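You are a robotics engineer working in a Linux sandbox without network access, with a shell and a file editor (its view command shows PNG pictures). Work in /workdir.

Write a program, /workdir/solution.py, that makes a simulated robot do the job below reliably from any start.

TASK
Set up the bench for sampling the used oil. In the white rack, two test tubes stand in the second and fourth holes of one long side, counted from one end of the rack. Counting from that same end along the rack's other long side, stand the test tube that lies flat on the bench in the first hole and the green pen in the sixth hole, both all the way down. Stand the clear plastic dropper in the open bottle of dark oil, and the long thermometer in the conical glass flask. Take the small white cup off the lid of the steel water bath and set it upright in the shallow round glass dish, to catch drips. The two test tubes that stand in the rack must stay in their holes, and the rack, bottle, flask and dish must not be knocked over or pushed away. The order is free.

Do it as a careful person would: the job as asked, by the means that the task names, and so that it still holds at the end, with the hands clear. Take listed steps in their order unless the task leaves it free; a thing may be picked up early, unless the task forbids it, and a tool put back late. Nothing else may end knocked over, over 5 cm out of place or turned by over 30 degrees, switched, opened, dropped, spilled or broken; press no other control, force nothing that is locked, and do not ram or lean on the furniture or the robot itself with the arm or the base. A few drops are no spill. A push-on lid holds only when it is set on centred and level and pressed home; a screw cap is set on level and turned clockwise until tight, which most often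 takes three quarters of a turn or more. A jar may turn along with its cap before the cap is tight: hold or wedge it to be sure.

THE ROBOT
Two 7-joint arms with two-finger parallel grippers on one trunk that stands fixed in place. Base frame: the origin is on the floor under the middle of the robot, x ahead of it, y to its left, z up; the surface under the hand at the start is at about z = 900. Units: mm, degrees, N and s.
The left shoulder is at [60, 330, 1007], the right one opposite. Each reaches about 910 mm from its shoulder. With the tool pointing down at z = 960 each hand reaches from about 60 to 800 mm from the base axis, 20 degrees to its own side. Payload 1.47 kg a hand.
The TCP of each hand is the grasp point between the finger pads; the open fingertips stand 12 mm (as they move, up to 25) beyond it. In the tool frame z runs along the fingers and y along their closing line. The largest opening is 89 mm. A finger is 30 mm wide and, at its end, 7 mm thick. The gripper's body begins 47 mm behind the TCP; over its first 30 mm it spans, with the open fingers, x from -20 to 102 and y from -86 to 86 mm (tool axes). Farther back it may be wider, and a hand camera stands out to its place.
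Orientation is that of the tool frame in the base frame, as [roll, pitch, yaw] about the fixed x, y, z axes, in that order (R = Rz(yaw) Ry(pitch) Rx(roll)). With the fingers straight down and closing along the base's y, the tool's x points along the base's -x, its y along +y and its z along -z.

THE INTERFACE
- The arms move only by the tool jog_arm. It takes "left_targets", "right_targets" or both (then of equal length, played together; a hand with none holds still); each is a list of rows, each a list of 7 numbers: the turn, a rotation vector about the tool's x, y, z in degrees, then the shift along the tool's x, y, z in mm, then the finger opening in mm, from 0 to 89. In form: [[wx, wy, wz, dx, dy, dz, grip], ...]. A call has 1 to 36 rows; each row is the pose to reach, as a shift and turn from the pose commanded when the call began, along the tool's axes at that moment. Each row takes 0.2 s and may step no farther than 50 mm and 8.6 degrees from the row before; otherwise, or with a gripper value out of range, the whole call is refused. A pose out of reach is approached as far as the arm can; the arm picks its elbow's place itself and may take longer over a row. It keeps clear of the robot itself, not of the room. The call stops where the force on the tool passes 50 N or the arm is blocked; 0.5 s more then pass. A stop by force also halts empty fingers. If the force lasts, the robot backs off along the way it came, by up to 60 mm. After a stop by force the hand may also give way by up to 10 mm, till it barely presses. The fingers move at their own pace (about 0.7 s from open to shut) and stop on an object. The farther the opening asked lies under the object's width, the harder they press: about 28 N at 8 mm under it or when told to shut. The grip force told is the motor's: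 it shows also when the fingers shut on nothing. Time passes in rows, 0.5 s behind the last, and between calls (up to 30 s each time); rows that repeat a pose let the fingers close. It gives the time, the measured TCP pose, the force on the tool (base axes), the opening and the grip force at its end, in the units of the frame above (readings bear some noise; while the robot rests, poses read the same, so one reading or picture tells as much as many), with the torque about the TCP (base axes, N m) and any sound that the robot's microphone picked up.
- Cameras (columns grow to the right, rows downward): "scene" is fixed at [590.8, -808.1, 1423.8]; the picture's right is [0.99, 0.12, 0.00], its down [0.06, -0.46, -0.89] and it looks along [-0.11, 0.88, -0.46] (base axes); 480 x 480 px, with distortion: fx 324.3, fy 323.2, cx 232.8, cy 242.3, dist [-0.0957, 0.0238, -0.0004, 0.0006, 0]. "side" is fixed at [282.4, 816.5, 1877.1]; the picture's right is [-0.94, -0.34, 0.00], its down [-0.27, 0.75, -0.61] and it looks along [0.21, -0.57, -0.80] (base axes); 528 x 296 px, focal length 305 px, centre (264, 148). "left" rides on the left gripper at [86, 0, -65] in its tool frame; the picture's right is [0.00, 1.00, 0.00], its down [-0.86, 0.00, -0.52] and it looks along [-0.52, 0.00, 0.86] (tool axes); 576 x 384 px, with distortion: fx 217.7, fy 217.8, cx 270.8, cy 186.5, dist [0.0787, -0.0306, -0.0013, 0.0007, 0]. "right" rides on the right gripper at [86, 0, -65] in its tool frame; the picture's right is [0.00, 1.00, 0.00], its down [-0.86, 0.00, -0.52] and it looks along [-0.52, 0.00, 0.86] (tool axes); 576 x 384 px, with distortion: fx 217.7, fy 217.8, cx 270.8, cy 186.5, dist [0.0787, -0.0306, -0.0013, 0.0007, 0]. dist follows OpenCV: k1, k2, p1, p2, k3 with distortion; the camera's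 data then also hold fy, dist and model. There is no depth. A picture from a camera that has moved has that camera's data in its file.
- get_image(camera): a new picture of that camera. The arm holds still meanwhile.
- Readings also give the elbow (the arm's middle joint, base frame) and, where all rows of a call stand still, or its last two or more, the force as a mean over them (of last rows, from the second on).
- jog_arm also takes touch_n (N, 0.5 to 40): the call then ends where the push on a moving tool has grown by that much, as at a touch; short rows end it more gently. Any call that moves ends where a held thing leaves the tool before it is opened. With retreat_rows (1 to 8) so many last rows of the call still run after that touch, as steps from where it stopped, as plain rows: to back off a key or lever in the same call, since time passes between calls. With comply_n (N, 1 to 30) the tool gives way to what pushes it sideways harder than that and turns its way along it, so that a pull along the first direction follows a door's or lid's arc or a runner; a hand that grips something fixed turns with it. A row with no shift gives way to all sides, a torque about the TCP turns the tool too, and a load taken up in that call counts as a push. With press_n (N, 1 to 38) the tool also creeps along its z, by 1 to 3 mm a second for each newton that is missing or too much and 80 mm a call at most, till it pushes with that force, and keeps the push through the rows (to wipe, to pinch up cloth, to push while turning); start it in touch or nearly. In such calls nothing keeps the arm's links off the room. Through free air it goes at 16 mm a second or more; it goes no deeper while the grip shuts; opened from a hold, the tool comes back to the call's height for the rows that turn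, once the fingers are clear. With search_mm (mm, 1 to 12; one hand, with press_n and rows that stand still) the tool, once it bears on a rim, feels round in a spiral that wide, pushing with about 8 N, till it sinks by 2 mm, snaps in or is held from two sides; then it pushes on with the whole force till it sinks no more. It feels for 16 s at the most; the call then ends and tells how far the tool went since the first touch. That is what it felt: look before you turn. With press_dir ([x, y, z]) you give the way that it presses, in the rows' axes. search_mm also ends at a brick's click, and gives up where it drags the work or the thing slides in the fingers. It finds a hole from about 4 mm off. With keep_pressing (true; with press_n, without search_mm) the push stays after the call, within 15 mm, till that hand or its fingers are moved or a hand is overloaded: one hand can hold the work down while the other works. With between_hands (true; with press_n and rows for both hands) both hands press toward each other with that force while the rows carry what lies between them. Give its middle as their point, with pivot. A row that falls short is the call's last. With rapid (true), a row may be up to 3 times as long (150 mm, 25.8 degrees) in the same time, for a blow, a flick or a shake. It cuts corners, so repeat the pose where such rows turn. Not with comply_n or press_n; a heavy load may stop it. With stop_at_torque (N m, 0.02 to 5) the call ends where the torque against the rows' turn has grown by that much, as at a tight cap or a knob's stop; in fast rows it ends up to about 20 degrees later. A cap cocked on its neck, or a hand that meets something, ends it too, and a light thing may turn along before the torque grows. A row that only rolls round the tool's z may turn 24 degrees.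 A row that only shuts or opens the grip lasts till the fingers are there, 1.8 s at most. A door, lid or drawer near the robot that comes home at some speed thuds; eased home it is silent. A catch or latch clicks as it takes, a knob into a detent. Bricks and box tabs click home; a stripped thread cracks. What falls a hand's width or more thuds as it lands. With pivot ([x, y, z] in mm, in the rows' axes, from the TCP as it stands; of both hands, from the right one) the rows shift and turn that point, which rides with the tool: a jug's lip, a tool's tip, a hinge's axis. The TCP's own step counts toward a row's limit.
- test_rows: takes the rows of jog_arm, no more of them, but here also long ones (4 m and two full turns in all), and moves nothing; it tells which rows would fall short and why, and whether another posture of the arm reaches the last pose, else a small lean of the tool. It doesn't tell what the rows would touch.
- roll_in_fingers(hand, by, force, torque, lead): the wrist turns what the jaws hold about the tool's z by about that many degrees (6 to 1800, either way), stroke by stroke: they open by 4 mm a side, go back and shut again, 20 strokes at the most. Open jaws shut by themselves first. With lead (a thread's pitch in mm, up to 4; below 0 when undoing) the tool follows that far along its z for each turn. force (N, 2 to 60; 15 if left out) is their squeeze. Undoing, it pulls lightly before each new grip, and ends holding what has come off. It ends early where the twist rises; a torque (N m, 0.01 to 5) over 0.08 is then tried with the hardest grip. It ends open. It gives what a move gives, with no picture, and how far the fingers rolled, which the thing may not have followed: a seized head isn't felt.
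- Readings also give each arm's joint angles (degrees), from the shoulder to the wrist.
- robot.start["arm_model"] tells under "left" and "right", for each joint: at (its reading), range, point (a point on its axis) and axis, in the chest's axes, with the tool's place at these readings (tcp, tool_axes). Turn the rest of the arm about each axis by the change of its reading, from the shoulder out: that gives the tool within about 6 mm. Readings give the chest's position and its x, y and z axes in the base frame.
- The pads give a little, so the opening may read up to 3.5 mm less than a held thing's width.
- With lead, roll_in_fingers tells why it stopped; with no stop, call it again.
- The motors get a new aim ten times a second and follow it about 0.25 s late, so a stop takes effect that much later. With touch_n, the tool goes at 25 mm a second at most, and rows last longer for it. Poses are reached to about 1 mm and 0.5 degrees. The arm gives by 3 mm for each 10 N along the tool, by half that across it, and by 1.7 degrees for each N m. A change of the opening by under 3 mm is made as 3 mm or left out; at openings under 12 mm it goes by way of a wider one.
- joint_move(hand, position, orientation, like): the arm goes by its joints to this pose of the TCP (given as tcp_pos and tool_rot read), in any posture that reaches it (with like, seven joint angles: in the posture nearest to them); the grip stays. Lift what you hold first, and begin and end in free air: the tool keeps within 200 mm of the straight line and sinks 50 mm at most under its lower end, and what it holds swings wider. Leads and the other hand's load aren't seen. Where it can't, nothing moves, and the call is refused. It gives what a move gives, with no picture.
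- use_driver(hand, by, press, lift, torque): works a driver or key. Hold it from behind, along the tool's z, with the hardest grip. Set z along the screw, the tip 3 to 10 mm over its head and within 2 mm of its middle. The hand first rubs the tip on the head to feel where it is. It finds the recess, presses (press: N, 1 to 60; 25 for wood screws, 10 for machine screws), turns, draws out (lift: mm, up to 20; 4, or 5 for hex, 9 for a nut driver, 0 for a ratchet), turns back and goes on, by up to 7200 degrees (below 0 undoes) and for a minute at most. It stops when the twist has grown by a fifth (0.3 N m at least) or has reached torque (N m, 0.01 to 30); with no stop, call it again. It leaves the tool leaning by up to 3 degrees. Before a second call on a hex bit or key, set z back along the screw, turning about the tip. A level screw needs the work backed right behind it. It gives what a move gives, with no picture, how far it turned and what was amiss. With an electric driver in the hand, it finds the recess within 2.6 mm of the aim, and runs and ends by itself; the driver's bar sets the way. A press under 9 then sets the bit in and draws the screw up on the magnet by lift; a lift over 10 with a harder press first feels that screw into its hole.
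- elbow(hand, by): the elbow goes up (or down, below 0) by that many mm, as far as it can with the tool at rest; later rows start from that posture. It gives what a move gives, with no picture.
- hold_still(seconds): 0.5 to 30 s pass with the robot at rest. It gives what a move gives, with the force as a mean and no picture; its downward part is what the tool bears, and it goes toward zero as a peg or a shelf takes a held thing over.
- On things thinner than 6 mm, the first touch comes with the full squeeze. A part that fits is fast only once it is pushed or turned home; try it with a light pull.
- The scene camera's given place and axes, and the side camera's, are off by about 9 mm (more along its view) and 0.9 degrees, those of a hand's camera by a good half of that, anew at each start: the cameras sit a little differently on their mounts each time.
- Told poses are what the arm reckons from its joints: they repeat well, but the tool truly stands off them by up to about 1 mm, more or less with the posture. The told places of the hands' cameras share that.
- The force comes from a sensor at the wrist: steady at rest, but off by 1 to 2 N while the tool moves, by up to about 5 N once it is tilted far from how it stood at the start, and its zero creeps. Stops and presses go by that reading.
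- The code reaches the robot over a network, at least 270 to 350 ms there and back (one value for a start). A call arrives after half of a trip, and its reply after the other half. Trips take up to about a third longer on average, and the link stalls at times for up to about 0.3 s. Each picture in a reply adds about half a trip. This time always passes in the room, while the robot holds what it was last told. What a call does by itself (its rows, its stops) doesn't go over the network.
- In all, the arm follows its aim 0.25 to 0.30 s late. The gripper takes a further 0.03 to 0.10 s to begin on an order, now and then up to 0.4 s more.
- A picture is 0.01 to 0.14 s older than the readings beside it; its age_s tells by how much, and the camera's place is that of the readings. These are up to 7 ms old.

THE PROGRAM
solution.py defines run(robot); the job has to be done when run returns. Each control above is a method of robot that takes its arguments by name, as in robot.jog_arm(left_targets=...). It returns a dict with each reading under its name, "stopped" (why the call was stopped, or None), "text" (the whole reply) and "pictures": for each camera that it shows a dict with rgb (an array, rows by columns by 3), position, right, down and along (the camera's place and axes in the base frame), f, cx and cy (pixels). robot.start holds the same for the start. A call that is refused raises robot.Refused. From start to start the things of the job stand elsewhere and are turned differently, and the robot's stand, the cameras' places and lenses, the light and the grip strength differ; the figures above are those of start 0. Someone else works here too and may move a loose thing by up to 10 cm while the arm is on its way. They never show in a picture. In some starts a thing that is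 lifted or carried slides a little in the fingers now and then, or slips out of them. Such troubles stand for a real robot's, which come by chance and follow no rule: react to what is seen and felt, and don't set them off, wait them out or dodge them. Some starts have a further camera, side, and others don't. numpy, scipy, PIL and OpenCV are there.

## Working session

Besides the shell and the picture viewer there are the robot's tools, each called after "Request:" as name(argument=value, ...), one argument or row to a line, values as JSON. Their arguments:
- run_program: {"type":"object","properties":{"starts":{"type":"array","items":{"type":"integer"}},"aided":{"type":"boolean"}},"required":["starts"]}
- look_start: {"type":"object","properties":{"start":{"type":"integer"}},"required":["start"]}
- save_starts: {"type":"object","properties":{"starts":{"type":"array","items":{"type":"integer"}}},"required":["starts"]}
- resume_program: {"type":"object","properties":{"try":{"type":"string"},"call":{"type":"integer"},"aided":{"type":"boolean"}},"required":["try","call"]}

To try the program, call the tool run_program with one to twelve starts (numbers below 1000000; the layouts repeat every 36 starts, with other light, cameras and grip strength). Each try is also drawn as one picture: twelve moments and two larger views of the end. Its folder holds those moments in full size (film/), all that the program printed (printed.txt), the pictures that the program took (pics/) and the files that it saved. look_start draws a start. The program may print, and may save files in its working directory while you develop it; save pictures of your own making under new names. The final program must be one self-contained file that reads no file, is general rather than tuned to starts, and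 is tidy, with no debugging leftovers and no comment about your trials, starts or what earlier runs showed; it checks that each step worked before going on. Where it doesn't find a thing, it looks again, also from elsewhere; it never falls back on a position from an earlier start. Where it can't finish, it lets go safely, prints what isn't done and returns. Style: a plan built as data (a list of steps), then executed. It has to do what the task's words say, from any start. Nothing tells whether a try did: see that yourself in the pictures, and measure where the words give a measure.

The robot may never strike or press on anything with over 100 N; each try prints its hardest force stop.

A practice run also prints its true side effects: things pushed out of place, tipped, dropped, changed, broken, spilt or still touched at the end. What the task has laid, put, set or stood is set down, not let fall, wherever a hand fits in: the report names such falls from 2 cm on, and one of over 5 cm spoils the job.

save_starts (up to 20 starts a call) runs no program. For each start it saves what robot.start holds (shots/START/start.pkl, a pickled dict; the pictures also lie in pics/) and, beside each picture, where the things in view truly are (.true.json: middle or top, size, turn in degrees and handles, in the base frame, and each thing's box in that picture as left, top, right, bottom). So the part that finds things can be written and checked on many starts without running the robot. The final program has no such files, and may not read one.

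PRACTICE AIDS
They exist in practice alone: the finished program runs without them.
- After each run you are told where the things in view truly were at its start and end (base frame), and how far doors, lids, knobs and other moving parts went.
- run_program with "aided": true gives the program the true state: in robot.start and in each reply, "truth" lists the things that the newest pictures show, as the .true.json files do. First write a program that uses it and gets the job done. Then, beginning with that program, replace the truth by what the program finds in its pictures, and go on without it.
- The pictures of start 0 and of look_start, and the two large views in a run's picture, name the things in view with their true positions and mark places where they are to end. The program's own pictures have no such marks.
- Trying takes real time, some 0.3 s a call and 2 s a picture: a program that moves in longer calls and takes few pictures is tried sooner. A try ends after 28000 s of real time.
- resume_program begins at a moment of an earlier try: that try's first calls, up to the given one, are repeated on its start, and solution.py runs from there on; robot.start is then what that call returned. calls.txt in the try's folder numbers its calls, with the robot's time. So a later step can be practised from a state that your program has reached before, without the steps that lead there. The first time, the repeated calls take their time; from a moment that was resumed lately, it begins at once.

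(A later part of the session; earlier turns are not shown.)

View /workdir/dev/a.png

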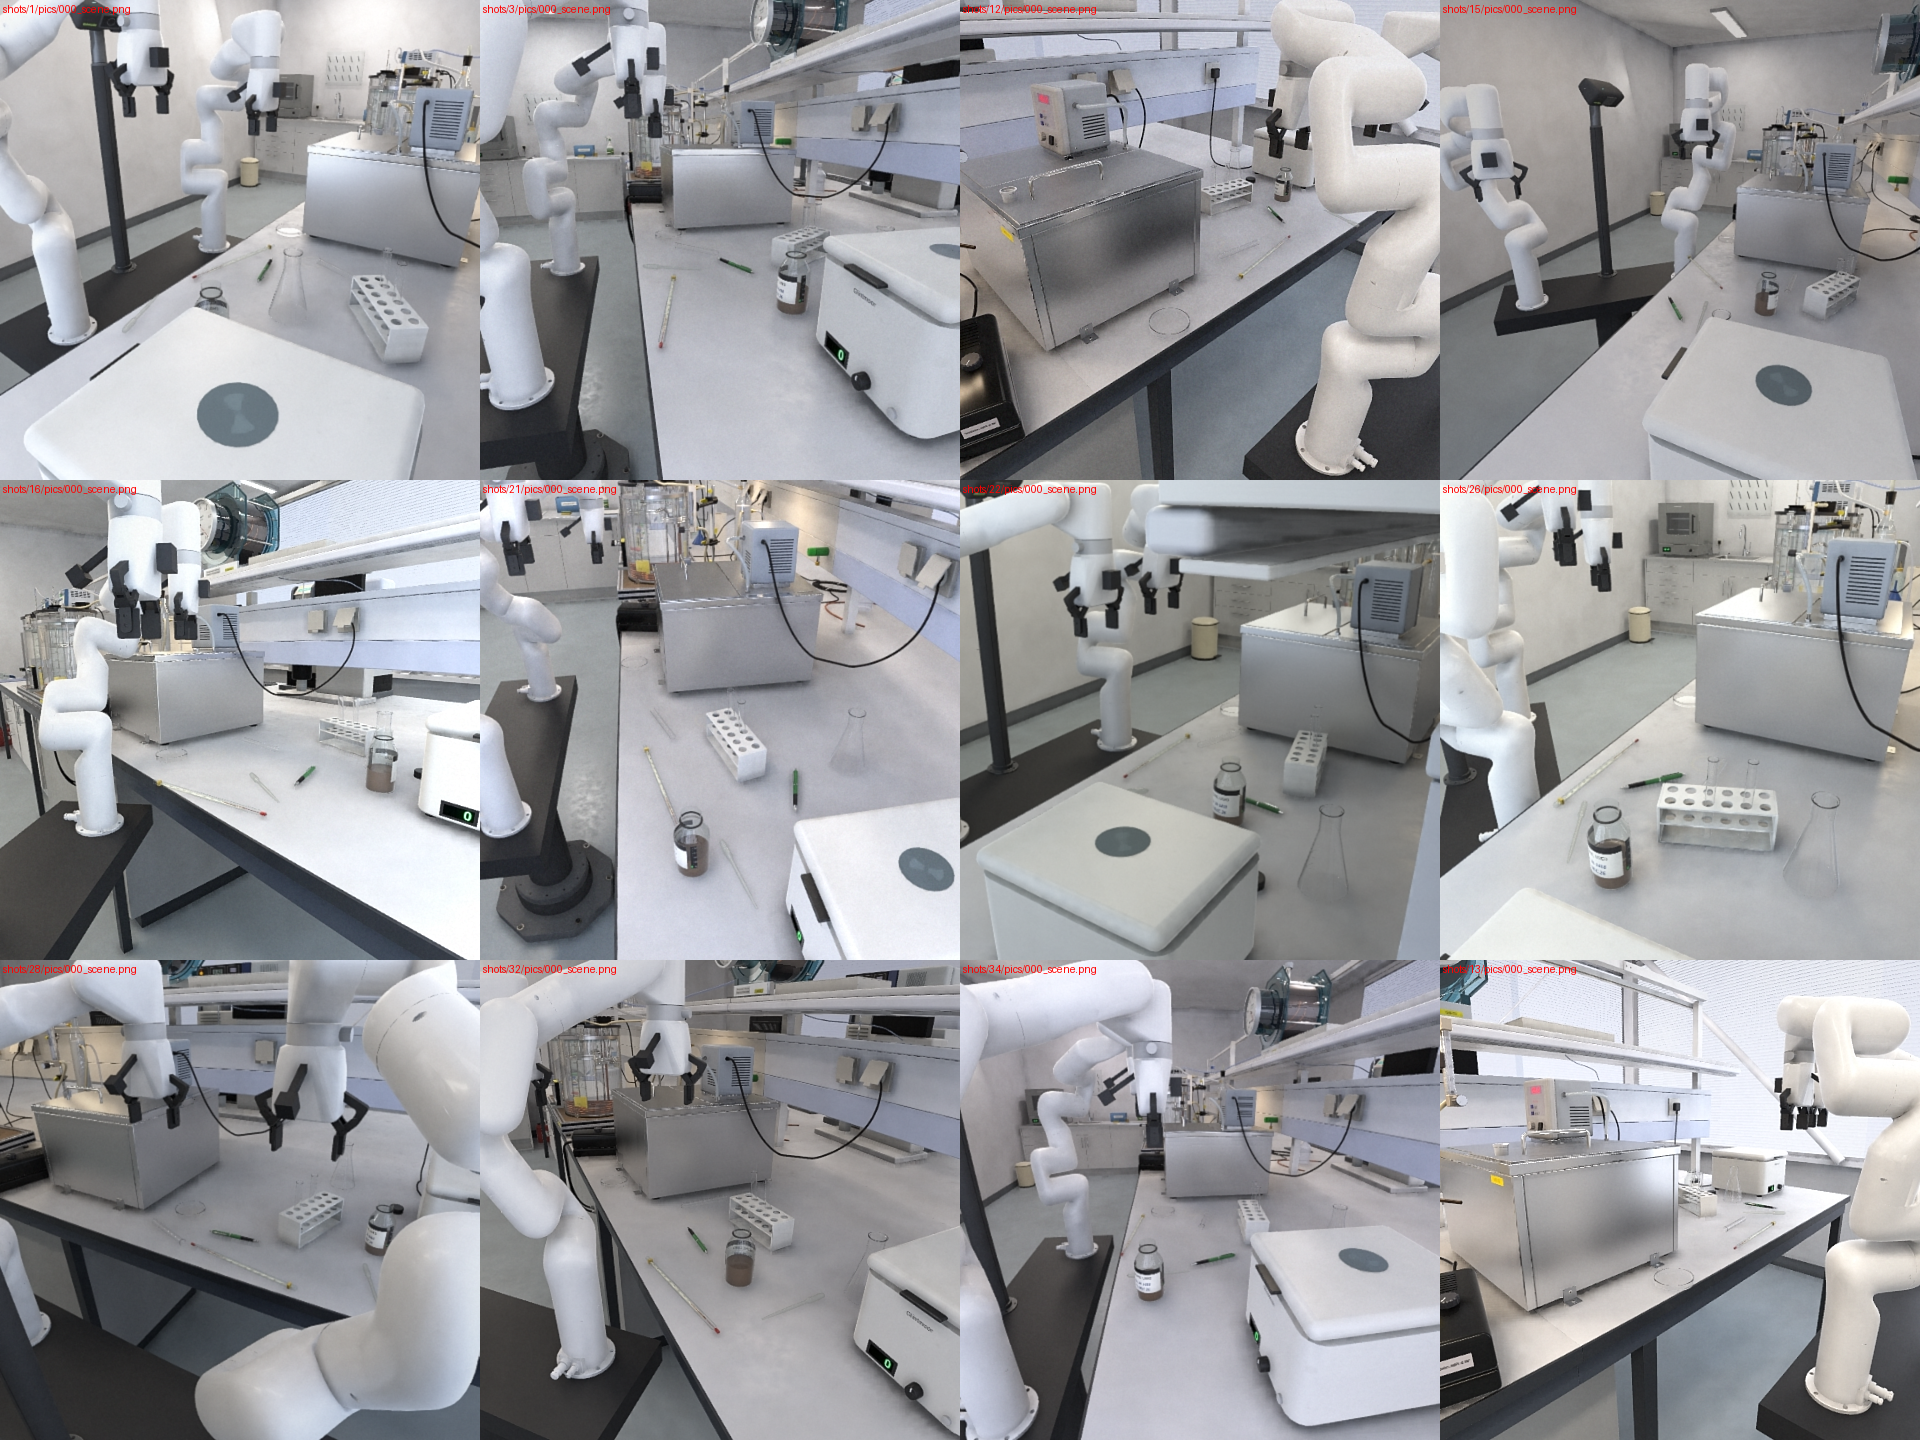

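View /workdir/dev/b.png

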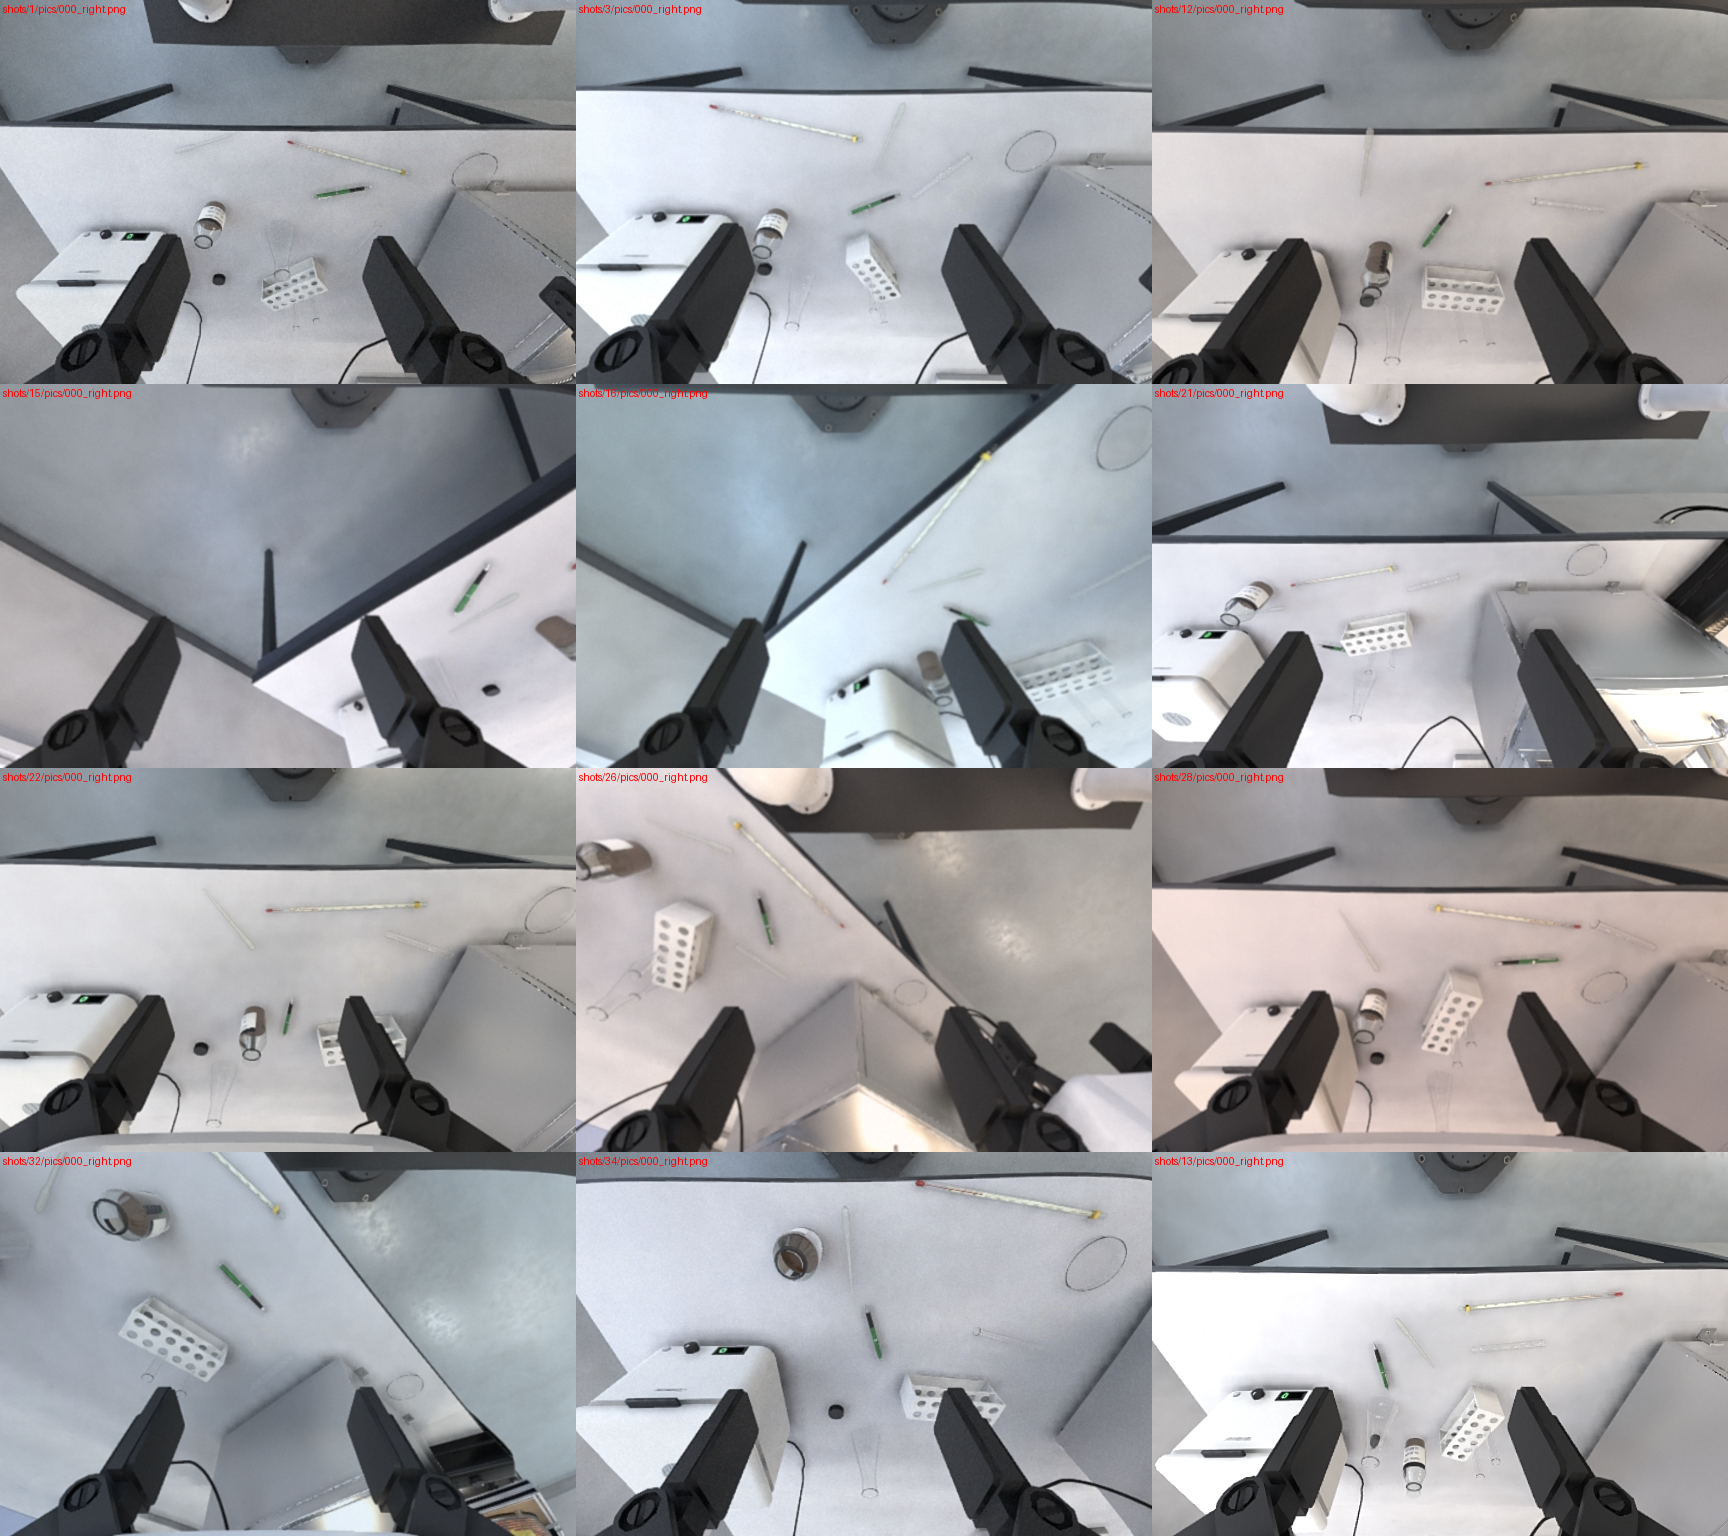

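View /workdir/dev/c.png

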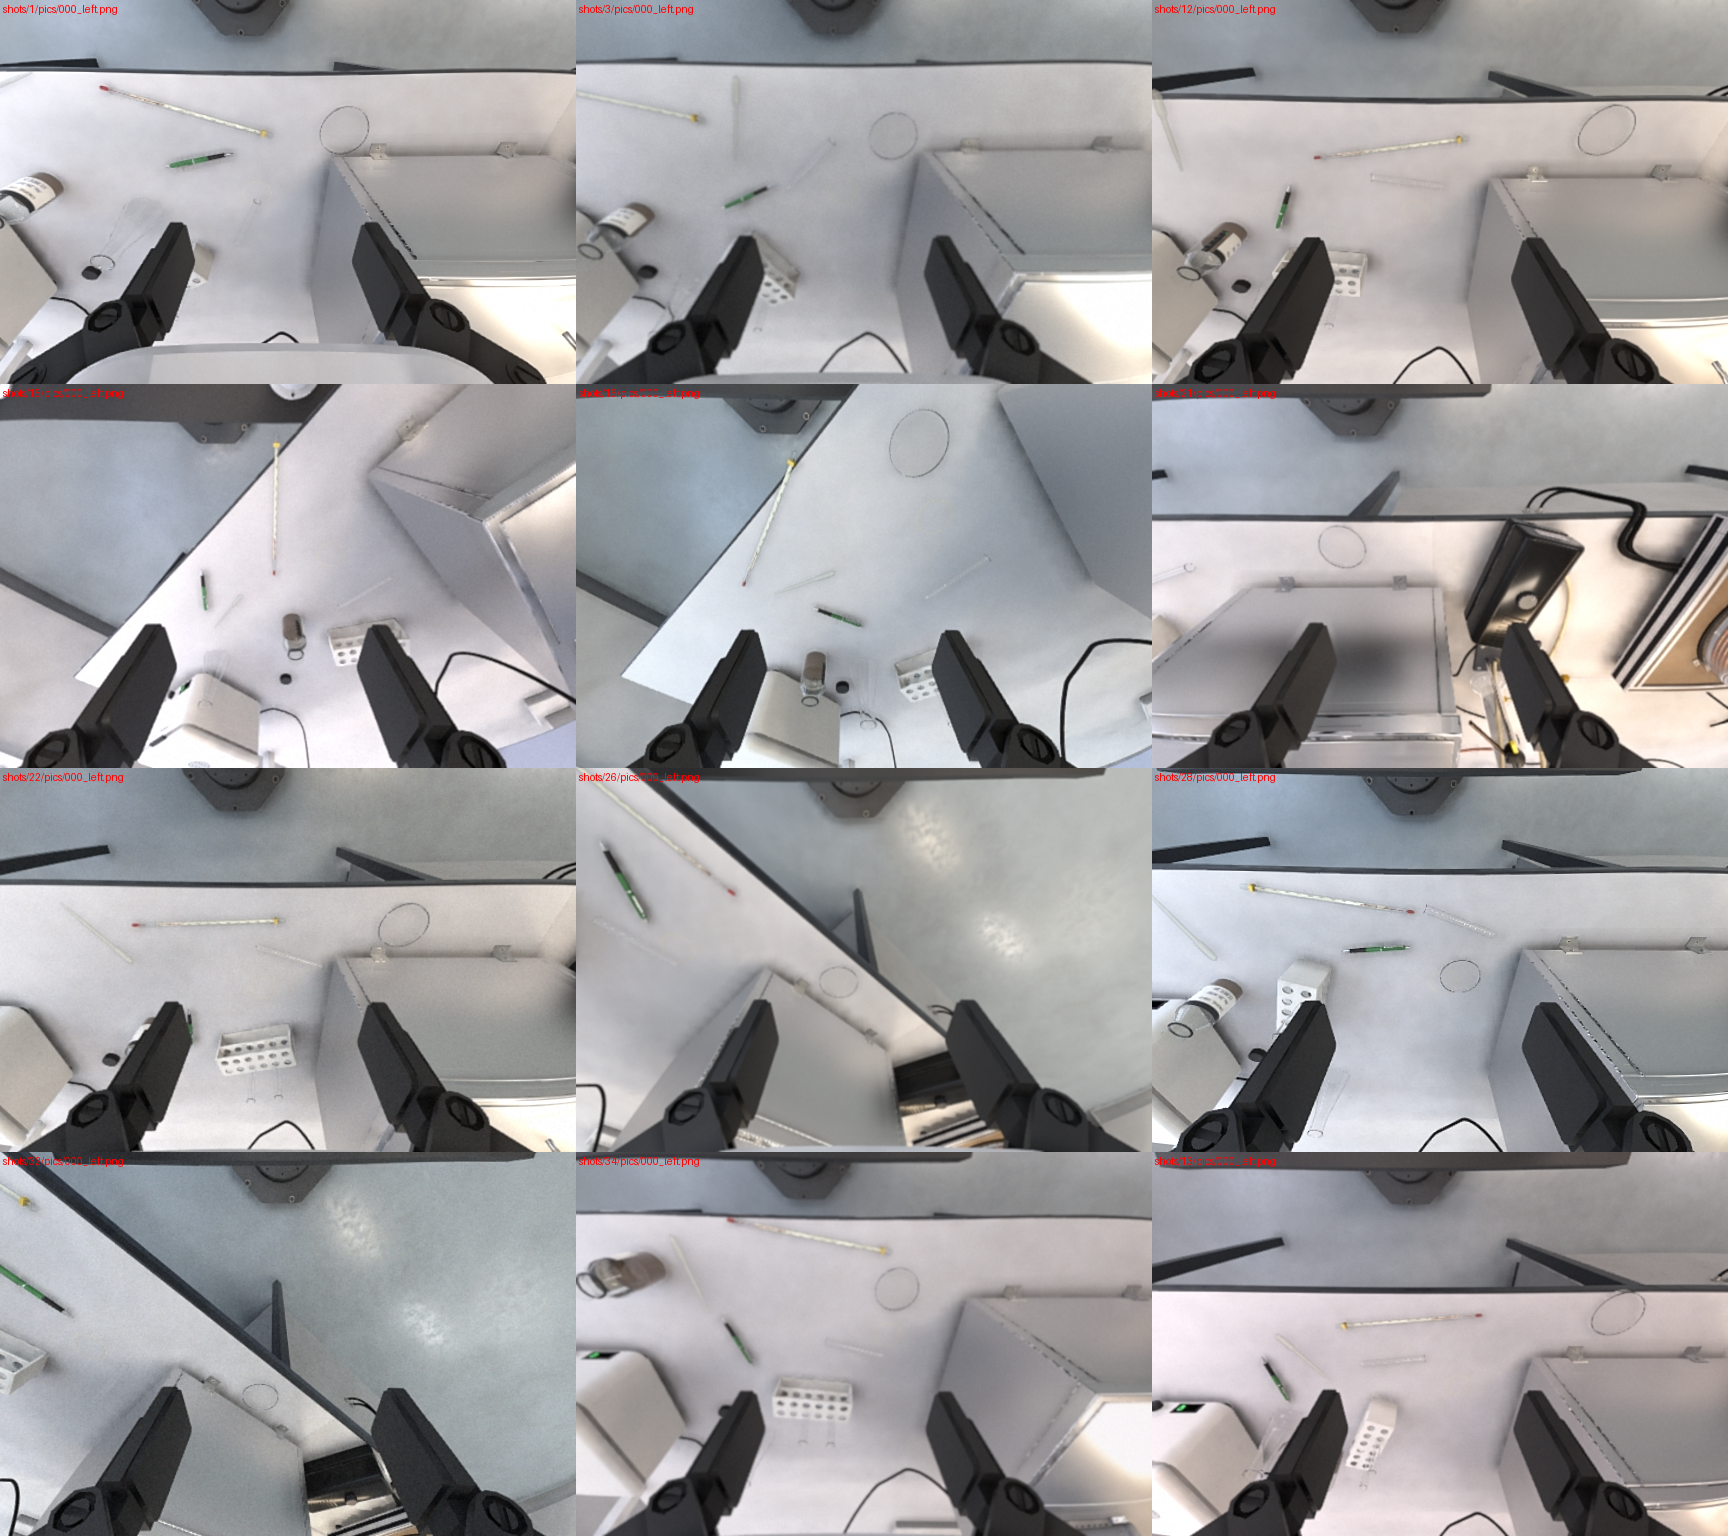

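```bash
cd /workdir; cat > dev/tab2.py <<'E'
import json,pickle,glob,os,numpy as np
from scipy.spatial.transform import Rotation as Ro
np.set_printoptions(precision=2,suppress=True,linewidth=200)
import matplotlib
E
python3 -c "import matplotlib" ; cat > dev/tab2.py <<'E'
import json,pickle,glob,os,numpy as np,cv2
from scipy.spatial.transform import Rotation as Ro
np.set_printoptions(precision=2,suppress=True,linewidth=200)
img=np.full((1000,1700,3),255,np.uint8)
def P(p): return (int(400-p[1]*1+100),int(300-p[0]*-1+500))
col={'con':(255,0,0),'dro':(0,200,200),'lab':(0,0,255),'pen':(0,160,0),'pet':(200,0,200),'rk':(0,0,0),'tes':(128,128,128),'use':(0,80,160)}
L={}
sizes=set()
for s in sorted(int(x) for x in os.listdir('shots')):
    if not os.path.exists(f'shots/{s}/start.pkl'): continue
    d=pickle.load(open(f'shots/{s}/start.pkl','rb'))
    th={}
    for f in glob.glob(f'shots/{s}/pics/*.true.json'):
        for t in json.load(open(f))['things']:
            th[(t['name'],tuple(t.get('centre',t.get('top'))))]=t
            sizes.add((t['name'],tuple(t.get('size',[]))))
    L[s]=list(th.values())
    cup=[t for t in th.values() if t['name'].startswith('small')][0]
    a=np.radians(cup['yaw']+90); R=np.array([[np.cos(a),-np.sin(a)],[np.sin(a),np.cos(a)]])
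    T=lambda p:R.T@(np.array(p[:2])-cup['centre'][:2])
    o=''
    for h in ('left','right'):
        c=d['pictures'][h]; Rt=Ro.from_euler('xyz',d[h+'_tool_rot'],degrees=True).as_matrix()
        o+=f" | {np.round(Rt.T@(c['position']-d[h+'_tcp_pos']))} {Rt.T@c['along']} {c['rgb'].shape[:2]} f{c['f']:.0f}"
    if s<16: print(s,np.round(T([0,0])),cup['yaw']+90,o)
    for sh in ([60,330],[60,-330]): cv2.circle(img,P(T(sh)),4,(0,0,255) if sh[1]>0 else (255,0,0),-1)
    for t in th.values():
        k=t['name'][:3]
        if k not in col: continue
        c=np.array(t.get('centre',t.get('top')))
        if k in('dro','lab','pen') or (k=='tes' and c[2]<920):
            y=np.radians(t['yaw']);u=np.array([np.cos(y),np.sin(y),0])*t['size'][0]/2
            cv2.line(img,P(T(c-u)),P(T(c+u)),col[k],1); cv2.circle(img,P(T(c+u)),2,col[k],-1)
        elif k=='tes': cv2.circle(img,P(T(c)),4,col[k],1)
        else: cv2.circle(img,P(T(c)),int(t['size'][0]/2),col[k],1)
img=cv2.copyMakeBorder(img,0,0,0,0,cv2.BORDER_CONSTANT)
cv2.circle(img,P([0,0]),15,(0,0,0),2)
cv2.imwrite('dev/a.png',img[:,300:])
pickle.dump(L,open('dev/layouts.pkl','wb'))
for x in sorted(sizes): print(x)
E
sed -i 's/def P(p).*/def P(p): return (int(450-p[1]),int(400-p[0]))/; s/(1000,1700,3)/(1150,1750,3)/' dev/tab2.py; python3 dev/tab2.py
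```

```text
0 [-570. -685.] 0.0  | [ 85.   0. -64.] [-0.52  0.    0.86] (384, 576) f218 | [ 86.  -0. -63.] [-0.52 -0.    0.86] (384, 576) f218
1 [-570. -635.] 0.0  | [ 87.  -1. -65.] [-0.52 -0.    0.86] (384, 576) f218 | [ 87.  -0. -63.] [-0.52  0.    0.86] (384, 576) f218
2 [-620. -635.] 0.0  | [ 87.  -1. -64.] [-0.52  0.    0.86] (384, 576) f218 | [ 87.  -0. -63.] [-0.52  0.    0.86] (384, 576) f218
3 [-570. -585.] 0.0  | [ 87.   0. -65.] [-0.52 -0.    0.86] (384, 576) f218 | [ 86.   0. -64.] [-0.52  0.    0.86] (384, 576) f218
4 [-570. -585.] 0.0  | [ 86.   0. -64.] [-0.52  0.    0.86] (384, 576) f218 | [ 86.  -0. -64.] [-0.52  0.    0.86] (384, 576) f218
5 [-570. -585.] 0.0  | [ 86.  -1. -65.] [-0.52 -0.    0.86] (384, 576) f218 | [ 87.   0. -64.] [-0.52  0.    0.86] (384, 576) f218
6 [-620. -685.] 0.0  | [ 87.   0. -64.] [-0.52 -0.    0.86] (384, 576) f218 | [ 86.   0. -64.] [-0.52 -0.    0.86] (384, 576) f218
7 [-669. -635.] 0.0  | [ 87.  -0. -65.] [-0.52  0.    0.86] (384, 576) f218 | [ 87.   0. -64.] [-0.52  0.    0.86] (384, 576) f218
8 [-620. -635.] 0.0  | [ 87.  -1. -64.] [-0.52 -0.    0.85] (384, 576) f218 | [ 87.   0. -63.] [-0.52 -0.    0.86] (384, 576) f218
9 [-569. -635.] 0.0  | [ 86.   0. -65.] [-0.52 -0.    0.86] (384, 576) f218 | [ 86.   0. -64.] [-0.52 -0.    0.86] (384, 576) f218
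10 [-620. -635.] 0.0  | [ 86.   0. -65.] [-0.52  0.    0.86] (384, 576) f218 | [ 86.  -0. -64.] [-0.52 -0.    0.86] (384, 576) f218
12 [-620. -635.] 0.0  | [ 86.   1. -65.] [-0.52 -0.    0.86] (384, 576) f218 | [ 86.   0. -64.] [-0.52 -0.    0.86] (384, 576) f218
13 [-620. -685.] 0.0  | [ 86.   1. -65.] [-0.52 -0.    0.86] (384, 576) f218 | [ 86.  -0. -63.] [-0.52 -0.    0.86] (384, 576) f218
14 [-619. -585.] 0.0  | [ 87.   0. -65.] [-0.52 -0.    0.86] (384, 576) f218 | [ 86.   0. -64.] [-0.52  0.    0.86] (384, 576) f218
15 [-619. -535.] 45.0  | [ 86.  -1. -64.] [-0.52 -0.    0.85] (384, 576) f218 | [ 87.  -1. -63.] [-0.52 -0.    0.85] (384, 576) f218
('air pump', (237.0, 108.0, 98.0))
('air pump knob', ())
('centrifuge lid', ())
('conical flask', (84.0, 84.0, 145.0))
('dropper', (155.0, 13.0, 14.0))
('lab thermometer', (300.0, 11.0, 11.0))
('pen', (142.0, 12.0, 10.0))
('petri dish', (88.0, 88.0, 14.0))
('rk', (4.0, 4.0))
('rotameter valve', ())
('small white cup', (30.0, 29.0, 21.0))
('steel bath lid', (408.0, 207.0, 49.0))
('test tube', (150.0, 17.0, 17.0))
('test tube rack', (192.0, 68.0, 75.0))
('used engine oil bottle', (62.0, 62.0, 133.0))
('warming bath cord', ())
('warming bath return hose', ())Traceback (most recent call last):
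  File "<string>", line 1, in <module>
    import matplotlib
ModuleNotFoundError: No module named 'matplotlib'
```

View /workdir/dev/a.png

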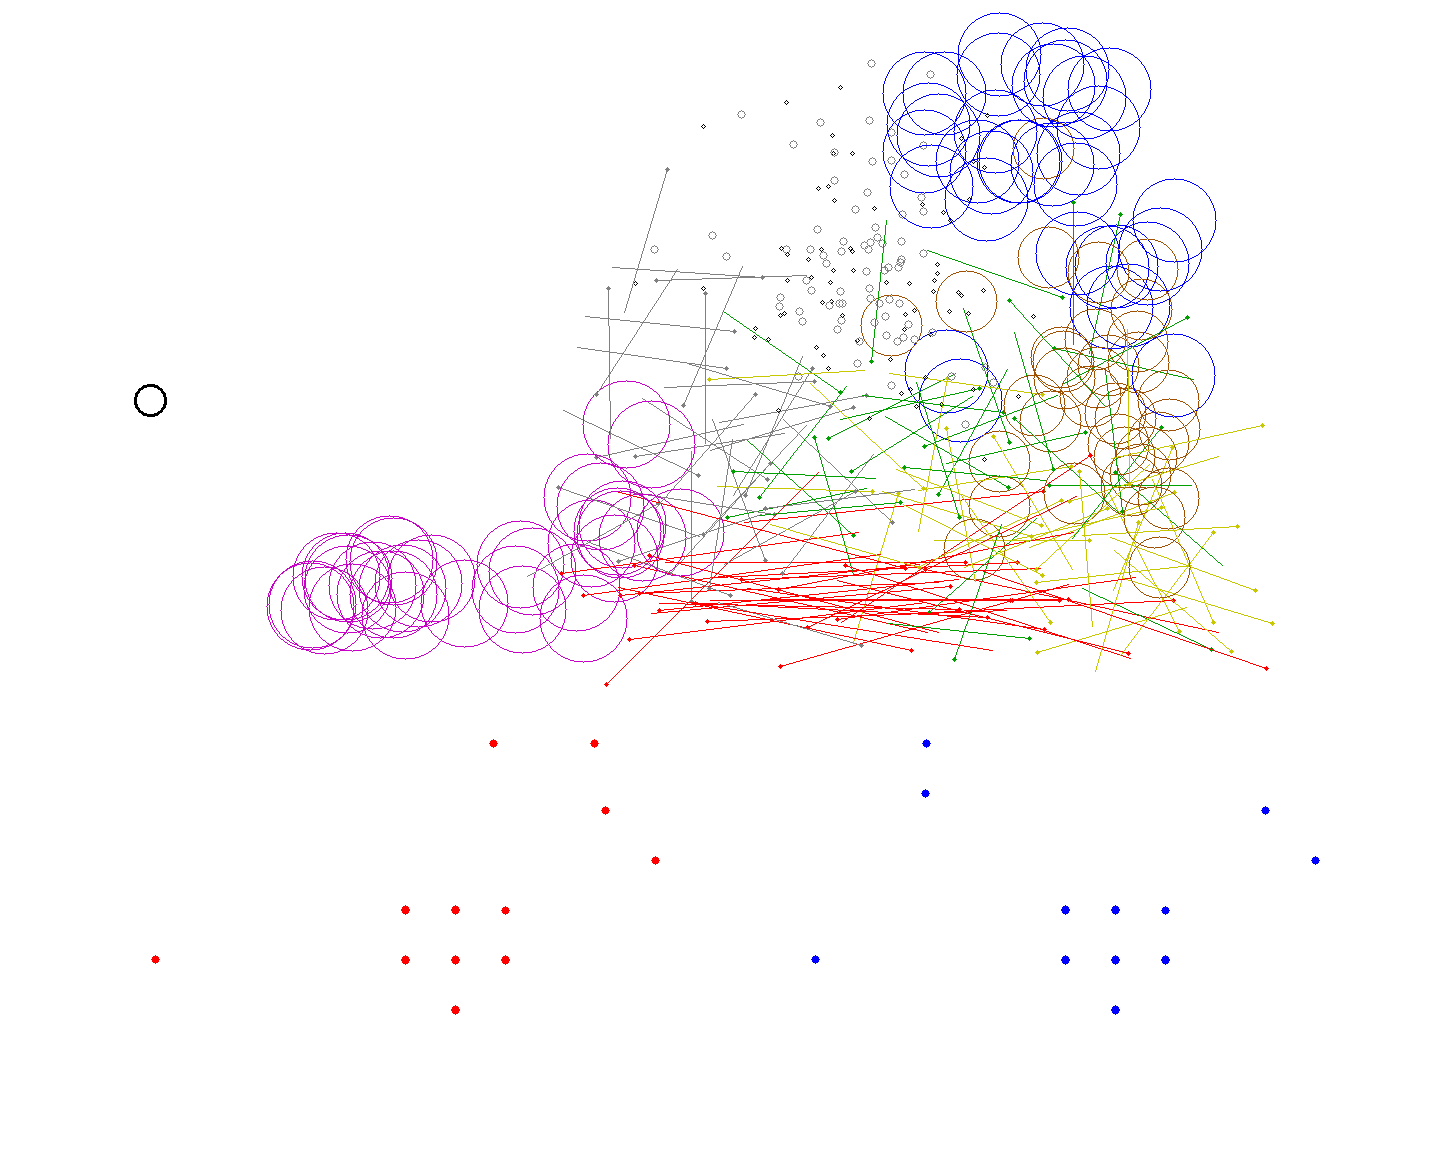

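```bash
cd /workdir; cat > solution.py <<'E'
import os, sys, time, pickle
import numpy as np
def run(robot):
    print(os.getcwd(), os.path.exists('/workdir/dev'), sys.version, os.cpu_count())
    print([a for a in dir(robot) if not a.startswith('_')])
    log=[]
    def do(name,**k):
        t=time.time()
        try: r=getattr(robot,name)(**k)
        except robot.Refused as e:
            print(name,'REFUSED',e); return
        print('---',name,round(time.time()-t,2),list(r.get('pictures',{})),[k for k in r if k not in robot.start]); print(r['text'][:1500])
        log.append((name,k,r)); return r
    do('jog_arm',right_targets=[[0,0,0,-40*i,0,0,89] for i in range(1,4)])
    do('get_image',camera='right')
    do('test_rows',right_targets=[[0,0,0,-200,0,0,89],[0,0,0,-700,0,0,89]])
    do('joint_move',hand='right',position=[500,-200,1200],orientation=[180,0,-90])
    do('elbow',hand='right',by=-30)
    do('hold_still',seconds=0.5)
    pickle.dump(log,open('log.pkl','wb'))
E
```

```text
(no output)
```

Request:
run_program(
  starts=[0],
  aided=true,
)

```text
start 0: the program ran to its end; ended at 13 s after 6 calls; force stops 0; side effects: none; picture: runs/003_start0/film.png
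truly, at the start (base frame, mm): pen middle [522.0, -181.0, 905.0], turned -77.0 degrees; rk top [641.0, -69.0, 904.0], turned -87.0 degrees; dropper middle [408.0, -309.0, 907.0], turned -153.0 degrees; used engine oil bottle middle [613.0, -226.0, 966.0], turned -131.0 degrees; lab thermometer middle [463.0, -59.0, 905.0], turned -84.0 degrees; conical flask middle [877.0, -109.0, 972.0], turned 174.0 degrees; test tube middle [529.0, 165.0, 908.0], turned 103.0 degrees; rk top [633.0, 81.0, 904.0], turned -87.0 degrees; small white cup middle [570.0, 685.0, 1198.0], turned -90.0 degrees; petri dish middle [392.0, 487.0, 907.0], turned -115.0 degrees; test tube middle [664.0, 56.0, 979.0], turned 147.0 degrees; test tube middle [667.0, -4.0, 979.0], turned 147.0 degrees
truly, at the end (base frame, mm): pen middle [522.0, -181.0, 905.0], turned -77.0 degrees; rk top [641.0, -69.0, 904.0], turned -87.0 degrees; dropper middle [408.0, -309.0, 907.0], turned -153.0 degrees; used engine oil bottle middle [613.0, -226.0, 966.0], turned -131.0 degrees; lab thermometer middle [463.0, -59.0, 905.0], turned -84.0 degrees; conical flask middle [877.0, -109.0, 972.0], turned 174.0 degrees; test tube middle [529.0, 165.0, 908.0], turned 103.0 degrees; rk top [633.0, 81.0, 904.0], turned -87.0 degrees; small white cup middle [570.0, 685.0, 1198.0], turned -90.0 degrees; petri dish middle [392.0, 487.0, 907.0], turned -115.0 degrees; test tube middle [664.0, 56.0, 979.0], turned 147.0 degrees; test tube middle [667.0, -4.0, 979.0], turned 147.0 degrees; test tube rack middle [653.0, 7.0, 937.0], turned -87.0 degrees; centrifuge lid middle [729.0, -530.0, 1076.0], turned to -0.0 degrees (shut 0.0, open 100.0); lid middle [800.0, -283.0, 908.0], turned -90.0 degrees
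truly, parts that move: centrifuge lid turns from 0 (shut) to 100 (open) degrees: -0 at the start, -0 to -0 on the way, -0 at the end
 ['right'] ['taken']
taken
--- test_rows 0.99 [] ['right hand would fall short']
right hand would fall short: row 1, 2 (row 1: the arm is stretched; short by 107.0 mm and 0.0 degrees; no clear posture reaches the last pose from here)
--- joint_move 7.56 [] []
time: 8.8
left_tcp_pos: [298.3, 117.1, 1303.7]
left_tool_rot: [180.0, 0.0, 180.0]
left_wrist_force: [0.1, 0.0, -0.2]
left_moment: [0.01, 0.02, -0.01]
left_gripper_width: 88.7
left_finger_force: 0.0
left_joint angles: [33.0, -11.6, 6.5, 69.8, 1.5, 121.7, -139.8]
left_elbow: [50.0, 328.9, 1304.9]
right_tcp_pos: [500.1, -200.1, 1200.0]
right_tool_rot: [-179.9, 0.0, -90.1]
right_wrist_force: [0.0, 0.3, 0.0]
right_moment: [-0.04, 0.0, 0.01]
right_gripper_width: 88.7
right_finger_force: 0.1
right_joint angles: [36.2, 2.5, -20.6, 75.3, 0.9, 102.2, 105.9]
right_elbow: [120.9, -308.0, 1298.1]
chest position: [-0.1, -0.1, 1007.1]
chest axes: [[1.0, 0.0, 0.0], [0.0, 1.0, 0.0], [0.0, 0.0, 1.0]]
--- elbow 3.56 [] []
time: 11.1
left_tcp_pos: [298.3, 117.1, 1303.7]
left_tool_rot: [180.0, 0.0, 180.0]
left_wrist_force: [0.2, -0.1, 0.0]
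left_moment: [0.03, 0.02, 0.0]
left_gripper_width: 88.7
left_finger_force: 0.1
left_joint angles: [33.0, -11.6, 6.5, 69.8, 1.5, 121.8, -139.8]
left_elbow: [50.0, 328.9, 1304.9]
right_tcp_pos: [500.1, -200.0, 1199.9]
right_tool_rot: [-179.8, 0.0, -90.0]
right_wrist_force: [0.1, 0.8, 0.0]
right_moment: [-0.13, 0.02, 0.02]
right_gripper_width: 88.7
right_finger_force: 0.1
right_joint angles: [86.2, 28.0, -100.3, 73.7, 29.3, 109.0, 85.0]
right_elbow: [120.0, -205.0, 1270.0]
chest position: [-0.1, 0.0, 1007.1]
chest axes: [[1.0, 0.0, 0.0], [0.0, 1.0, 0.0], [0.0, 0.0, 1.0]]
--- hold_still 1.32 [] ['left_mean force', 'right_mean force']
time: 12.5
left_tcp_pos: [298.3, 117.1, 1303.7]
left_tool_rot: [180.0, 0.0, 180.0]
left_wrist_force: [0.2, -0.2, -0.1]
left_mean force: [0.11, -0.13, -0.08]
left_moment: [0.03, 0.03, 0.0]
left_gripper_width: 88.7
left_finger_force: 0.0
left_joint angles: [33.0, -11.6, 6.5, 69.8, 1.5, 121.7, -139.8]
left_elbow: [50.0, 328.9, 1304.9]
right_tcp_pos: [500.0, -200.1, 1199.8]
right_tool_rot: [-179.9, 0.0, -90.1]
right_wrist_force: [0.1, 0.1, 0.3]
right_mean force: [0.11, 0.12, 0.17]
right_moment: [-0.03, 0.02, -0.01]
right_gripper_width: 88.7
right_finger_force: 0.1
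right_joint angles: [86.1, 27.9, -100.1, 73.7, 29.2, 109.0, 85.1]
right_elbow: [120.0, -205.0, 1270.0]
chest position: [-0.1, -0.1, 1007.1]
chest axes: [[1.0, 0.0, 0.0], [0.0, 1.0, 0.0], [0.0, 0.0, 1.0]]
```

```bash
cd /workdir; ls -R runs/003_start0 | head -40; head -30 runs/003_start0/printed.txt; cat runs/003_start0/calls.txt
```

```text
runs/003_start0:
calls.txt
film
film.png
log.pkl
pics
printed.txt
solution.py

runs/003_start0/film:
00_0s.png
01_0s.png
02_0s.png
03_9s.png
04_9s.png
05_9s.png
06_9s.png
07_9s.png
08_9s.png
09_13s.png
10_13s.png
11_13s.png

runs/003_start0/pics:
000_left.json
000_left.png
000_right.json
000_right.png
000_scene.json
000_scene.png
000_side.json
000_side.png
002_right.json
002_right.png
/workdir/runs/003_start0 True 3.13.15 (main, Aug  5 2026, 12:25:43) [GCC 15.3.0] 2
['Refused', 'start']
--- jog_arm 1.49 [] ["right joints allow a turn about the tool's z of"]
time: 1.5
left_tcp_pos: [298.4, 117.2, 1303.7]
left_tool_rot: [180.0, 0.0, 180.0]
left_wrist_force: [0.2, 0.0, -0.2]
left_moment: [0.0, 0.03, 0.0]
left_gripper_width: 88.7
left_finger_force: 0.1
left_joint angles: [33.0, -11.6, 6.5, 69.8, 1.5, 121.7, -139.8]
left_elbow: [50.0, 328.9, 1304.9]
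right_tcp_pos: [464.1, -187.9, 1236.1]
right_tool_rot: [-179.9, -0.1, -180.0]
right_wrist_force: [0.2, 0.6, -0.2]
right_moment: [-0.09, 0.02, 0.0]
right_gripper_width: 88.7
right_finger_force: 0.0
right_joint angles: [70.9, 0.2, -51.7, 71.2, 0.1, 108.8, -160.8]
right_elbow: [110.0, -311.9, 1300.0]
right joints allow a turn about the tool's z of: [330.0, -10.0]
chest position: [-0.0, 0.0, 1007.1]
chest axes: [[1.0, 0.0001, 0.0], [-0.0001, 1.0, -0.0001], [0.0, 0.0001, 1.0]]
--- get_image 1.95 ['right'] ['taken']
taken
--- test_rows 0.99 [] ['right hand would fall short']
right hand would fall short: row 1, 2 (row 1: the arm is stretched; short by 107.0 mm and 0.0 degrees; no clear posture reaches the last pose from here)
--- joint_move 7.56 [] []
time: 8.8
left_tcp_pos: [298.3, 117.1, 1303.7]
1 1.5 s jog_arm
2 1.9 s get_image
3 2.5 s test_rows
4 8.8 s joint_move
5 11.1 s elbow
6 12.5 s hold_still
```

```bash
cd /workdir; cat > dev/k0.py <<'E'
import pickle,numpy as np
from scipy.spatial.transform import Rotation as Ro
np.set_printoptions(precision=2,suppress=True,linewidth=200)
# modified DH of xArm7
DH=[(0,0,0),(-90,0,0),(90,0,293),(90,52.5,0),(90,77.5,342.5),(90,0,0),(-90,76,97)]
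def fk(q,hand,L=149.8):
    T=np.eye(4);T[:3,3]=[60,330 if hand=='left' else -330,1007]
    out=[]
    for (al,a,d),t in zip(DH,np.radians(q)):
        al=np.radians(al);ca,sa,c,s=np.cos(al),np.sin(al),np.cos(t),np.sin(t)
        T=T@np.array([[c,-s,0,a],[s*ca,c*ca,-sa,-sa*d],[s*sa,c*sa,ca,ca*d],[0,0,0,1]]);out.append(T)
    E=np.eye(4);E[2,3]=L
    return out,T@E
for s in (0,1,15):
  d=pickle.load(open(f'shots/{s}/start.pkl','rb'))
  for h in('left','right'):
    m=d['arm_model'][h];q=np.array(m['at'])
    sg=np.array([-1,1,-1,1,-1,1,-1]) if h=='left' else np.ones(7)
    fr,T=fk(q*sg,h)
    print(h,T[:3,3],d[h+'_tcp_pos'],Ro.from_matrix(T[:3,:3]).as_euler('xyz',degrees=True),d[h+'_tool_rot'])
    if s==0:
      for f,p,a,g in zip(fr,m['point'],m['axis'],sg): print('   ',f[:3,3]-[0,0,1007]-p,f[:3,2]*g-a)
for n,k,r in pickle.load(open('runs/003_start0/log.pkl','rb')):
    if 'right_tcp_pos' in r:
        fr,T=fk(r['right_joint angles'],'right');print(T[:3,3],r['right_tcp_pos'],Ro.from_matrix(T[:3,:3]).as_euler('xyz',degrees=True),r['right_tool_rot'])
    if n=='get_image': print({a:(b if a!='pictures' else {x:y for x,y in b['right'].items() if x!='rgb'}) for a,b in r.items()})
import os
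for s in (0,1,2,3,22):
  d=pickle.load(open(f'shots/{s}/start.pkl','rb'));c=d['pictures']['right'];print(c['f'],c['fy'],c['cx'],c['cy'],c['dist']*100)
E
python3 dev/k0.py
```

```text
left [ 240.87  170.51 1092.28] [298.3, 117.1, 1303.7] [ 151.38  -29.84 -171.25] [180.0, 0.0, 180.0]
    [0. 0. 0.] [-0. -0.  0.]
    [0. 0. 0.] [ 0. -0.  0.]
    [0.05 0.02 0.01] [-0. -0. -0.]
    [-0.03  0.01  0.  ] [-1.27 -1.55 -0.05]
    [  80.33  -59.36 -221.03] [-0.12  0.08  0.68]
    [  80.33  -59.36 -221.03] [-0.01  0.01 -0.  ]
    [  18.06   -7.55 -247.16] [ 0.5  -0.41 -0.24]
right [ 349.29 -190.12 1260.94] [343.9, -187.9, 1236.1] [177.13   2.62 179.06] [-180.0, 0.0, -180.0]
    [0. 0. 0.] [0. 0. 0.]
    [0. 0. 0.] [-0. -0.  0.]
    [-0.03 -0.01  0.  ] [0. 0. 0.]
    [-0.02  0.05 -0.02] [ 1.44 -1.32 -0.44]
    [ -6.64 -13.55  19.25] [-0.01 -0.03  0.06]
    [ -6.64 -13.55  19.25] [0.01 0.01 0.01]
    [-1.47 -9.8  24.59] [0.05 0.05 0.  ]
left [ 350.44  139.32 1163.5 ] [369.6, 130.6, 1235.6] [173.03  -8.89 179.71] [179.9, -0.1, 179.9]
right [ 248.07 -188.43 1207.38] [261.2, -185.4, 1299.0] [-167.73  -11.39 -179.91] [-179.9, 0.0, 179.9]
left [ 258.28  271.51 1218.8 ] [271.6, 281.9, 1307.3] [167.69 -12.64 178.01] [179.9, -0.1, -180.0]
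right [ 331.9  -363.18 1341.65] [327.2, -329.9, 1229.1] [169.46  15.19 173.48] [180.0, -0.1, -180.0]
[ 353.88 -227.14 1020.41] [464.1, -187.9, 1236.1] [-165.66  -35.27  175.37] [-179.9, -0.1, -180.0]
{'stopped': None, 'text': 'taken', 'taken': '', 'truth': [{'name': 'pen', 'centre': [522.0, -181.0, 905.0], 'size': [142.0, 12.0, 10.0], 'yaw': -77.0, 'tilt': 0, 'foot_top_z': [900.0, 910.0]}, {'name': 'rk', 'top': [641.0, -69.0, 904.0], 'size': [4.0, 4.0], 'yaw': -87.0}, {'name': 'dropper', 'centre': [408.0, -309.0, 907.0], 'size': [155.0, 13.0, 14.0], 'yaw': -153.0, 'tilt': 0, 'foot_top_z': [900.0, 914.0]}, {'name': 'used engine oil bottle', 'centre': [613.0, -226.0, 966.0], 'size': [62.0, 62.0, 133.0], 'yaw': -131.0, 'tilt': 0, 'foot_top_z': [900.0, 1033.0]}, {'name': 'lab thermometer', 'centre': [463.0, -59.0, 905.0], 'size': [300.0, 11.0, 11.0], 'yaw': -84.0, 'tilt': 0, 'foot_top_z': [900.0, 911.0]}, {'name': 'conical flask', 'centre': [877.0, -109.0, 972.0], 'size': [84.0, 84.0, 145.0], 'yaw': 174.0, 'tilt': 0, 'foot_top_z': [900.0, 1045.0]}, {'name': 'test tube', 'centre': [529.0, 165.0, 908.0], 'size': [150.0, 17.0, 17.0], 'yaw': 103.0, 'tilt': 0, 'foot_top_z': [900.0, 917.0]}, {'name': 'rk', 'top': [633.0, 81.0, 904.0], 'size': [4.0, 4.0], 'yaw': -87.0}, {'name': 'small white cup', 'centre': [570.0, 685.0, 1198.0], 'size': [30.0, 29.0, 21.0], 'yaw': -90.0, 'tilt': 0, 'foot_top_z': [1187.0, 1208.0]}, {'name': 'petri dish', 'centre': [392.0, 487.0, 907.0], 'size': [88.0, 88.0, 14.0], 'yaw': -115.0, 'tilt': 0, 'foot_top_z': [900.0, 914.0]}, {'name': 'test tube', 'centre': [664.0, 56.0, 979.0], 'size': [150.0, 17.0, 17.0], 'yaw': 147.0, 'tilt': 92, 'foot_top_z': [903.0, 1054.0]}, {'name': 'test tube', 'centre': [667.0, -4.0, 979.0], 'size': [150.0, 17.0, 17.0], 'yaw': 147.0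, 'tilt': 92, 'foot_top_z': [903.0, 1054.0]}, {'name': 'test tube rack', 'centre': [653.0, 7.0, 937.0], 'size': [192.0, 68.0, 75.0], 'yaw': -87.0, 'tilt': 0, 'foot_top_z': [900.0, 975.0]}], 'pictures': {'position': array([ 378.2, -188.3, 1299.6]), 'right': array([-0.,  1., -0.]), 'down': array([0.86, 0.  , 0.52]), 'along': array([ 0.52, -0.  , -0.86]), 'f': 217.7, 'cx': 270.8, 'cy': 186.5, 'fy': 217.8, 'dist': array([ 0.08, -0.03, -0.  ,  0.  ,  0.  ]), 'model': 'radial', 'age_s': 0.03}}
[ 405.92 -228.91 1018.83] [500.1, -200.1, 1200.0] [151.71  -7.71 -88.61] [-179.9, 0.0, -90.1]
[ 413.73 -268.9  1027.36] [500.1, -200.0, 1199.9] [ 151.56    3.73 -106.33] [-179.8, 0.0, -90.0]
[ 413.52 -268.88 1026.93] [500.0, -200.1, 1199.8] [ 151.44    3.66 -106.33] [-179.9, 0.0, -90.1]
217.7 217.8 270.8 186.5 [ 7.87 -3.06 -0.13  0.07  0.  ]
217.7 217.8 270.8 186.5 [ 7.87 -3.06 -0.13  0.07  0.  ]
217.7 217.8 270.8 186.5 [ 7.87 -3.06 -0.13  0.07  0.  ]
217.7 217.8 270.8 186.5 [ 7.87 -3.06 -0.13  0.07  0.  ]
217.7 217.8 270.8 186.5 [ 7.87 -3.06 -0.13  0.07  0.  ]
```

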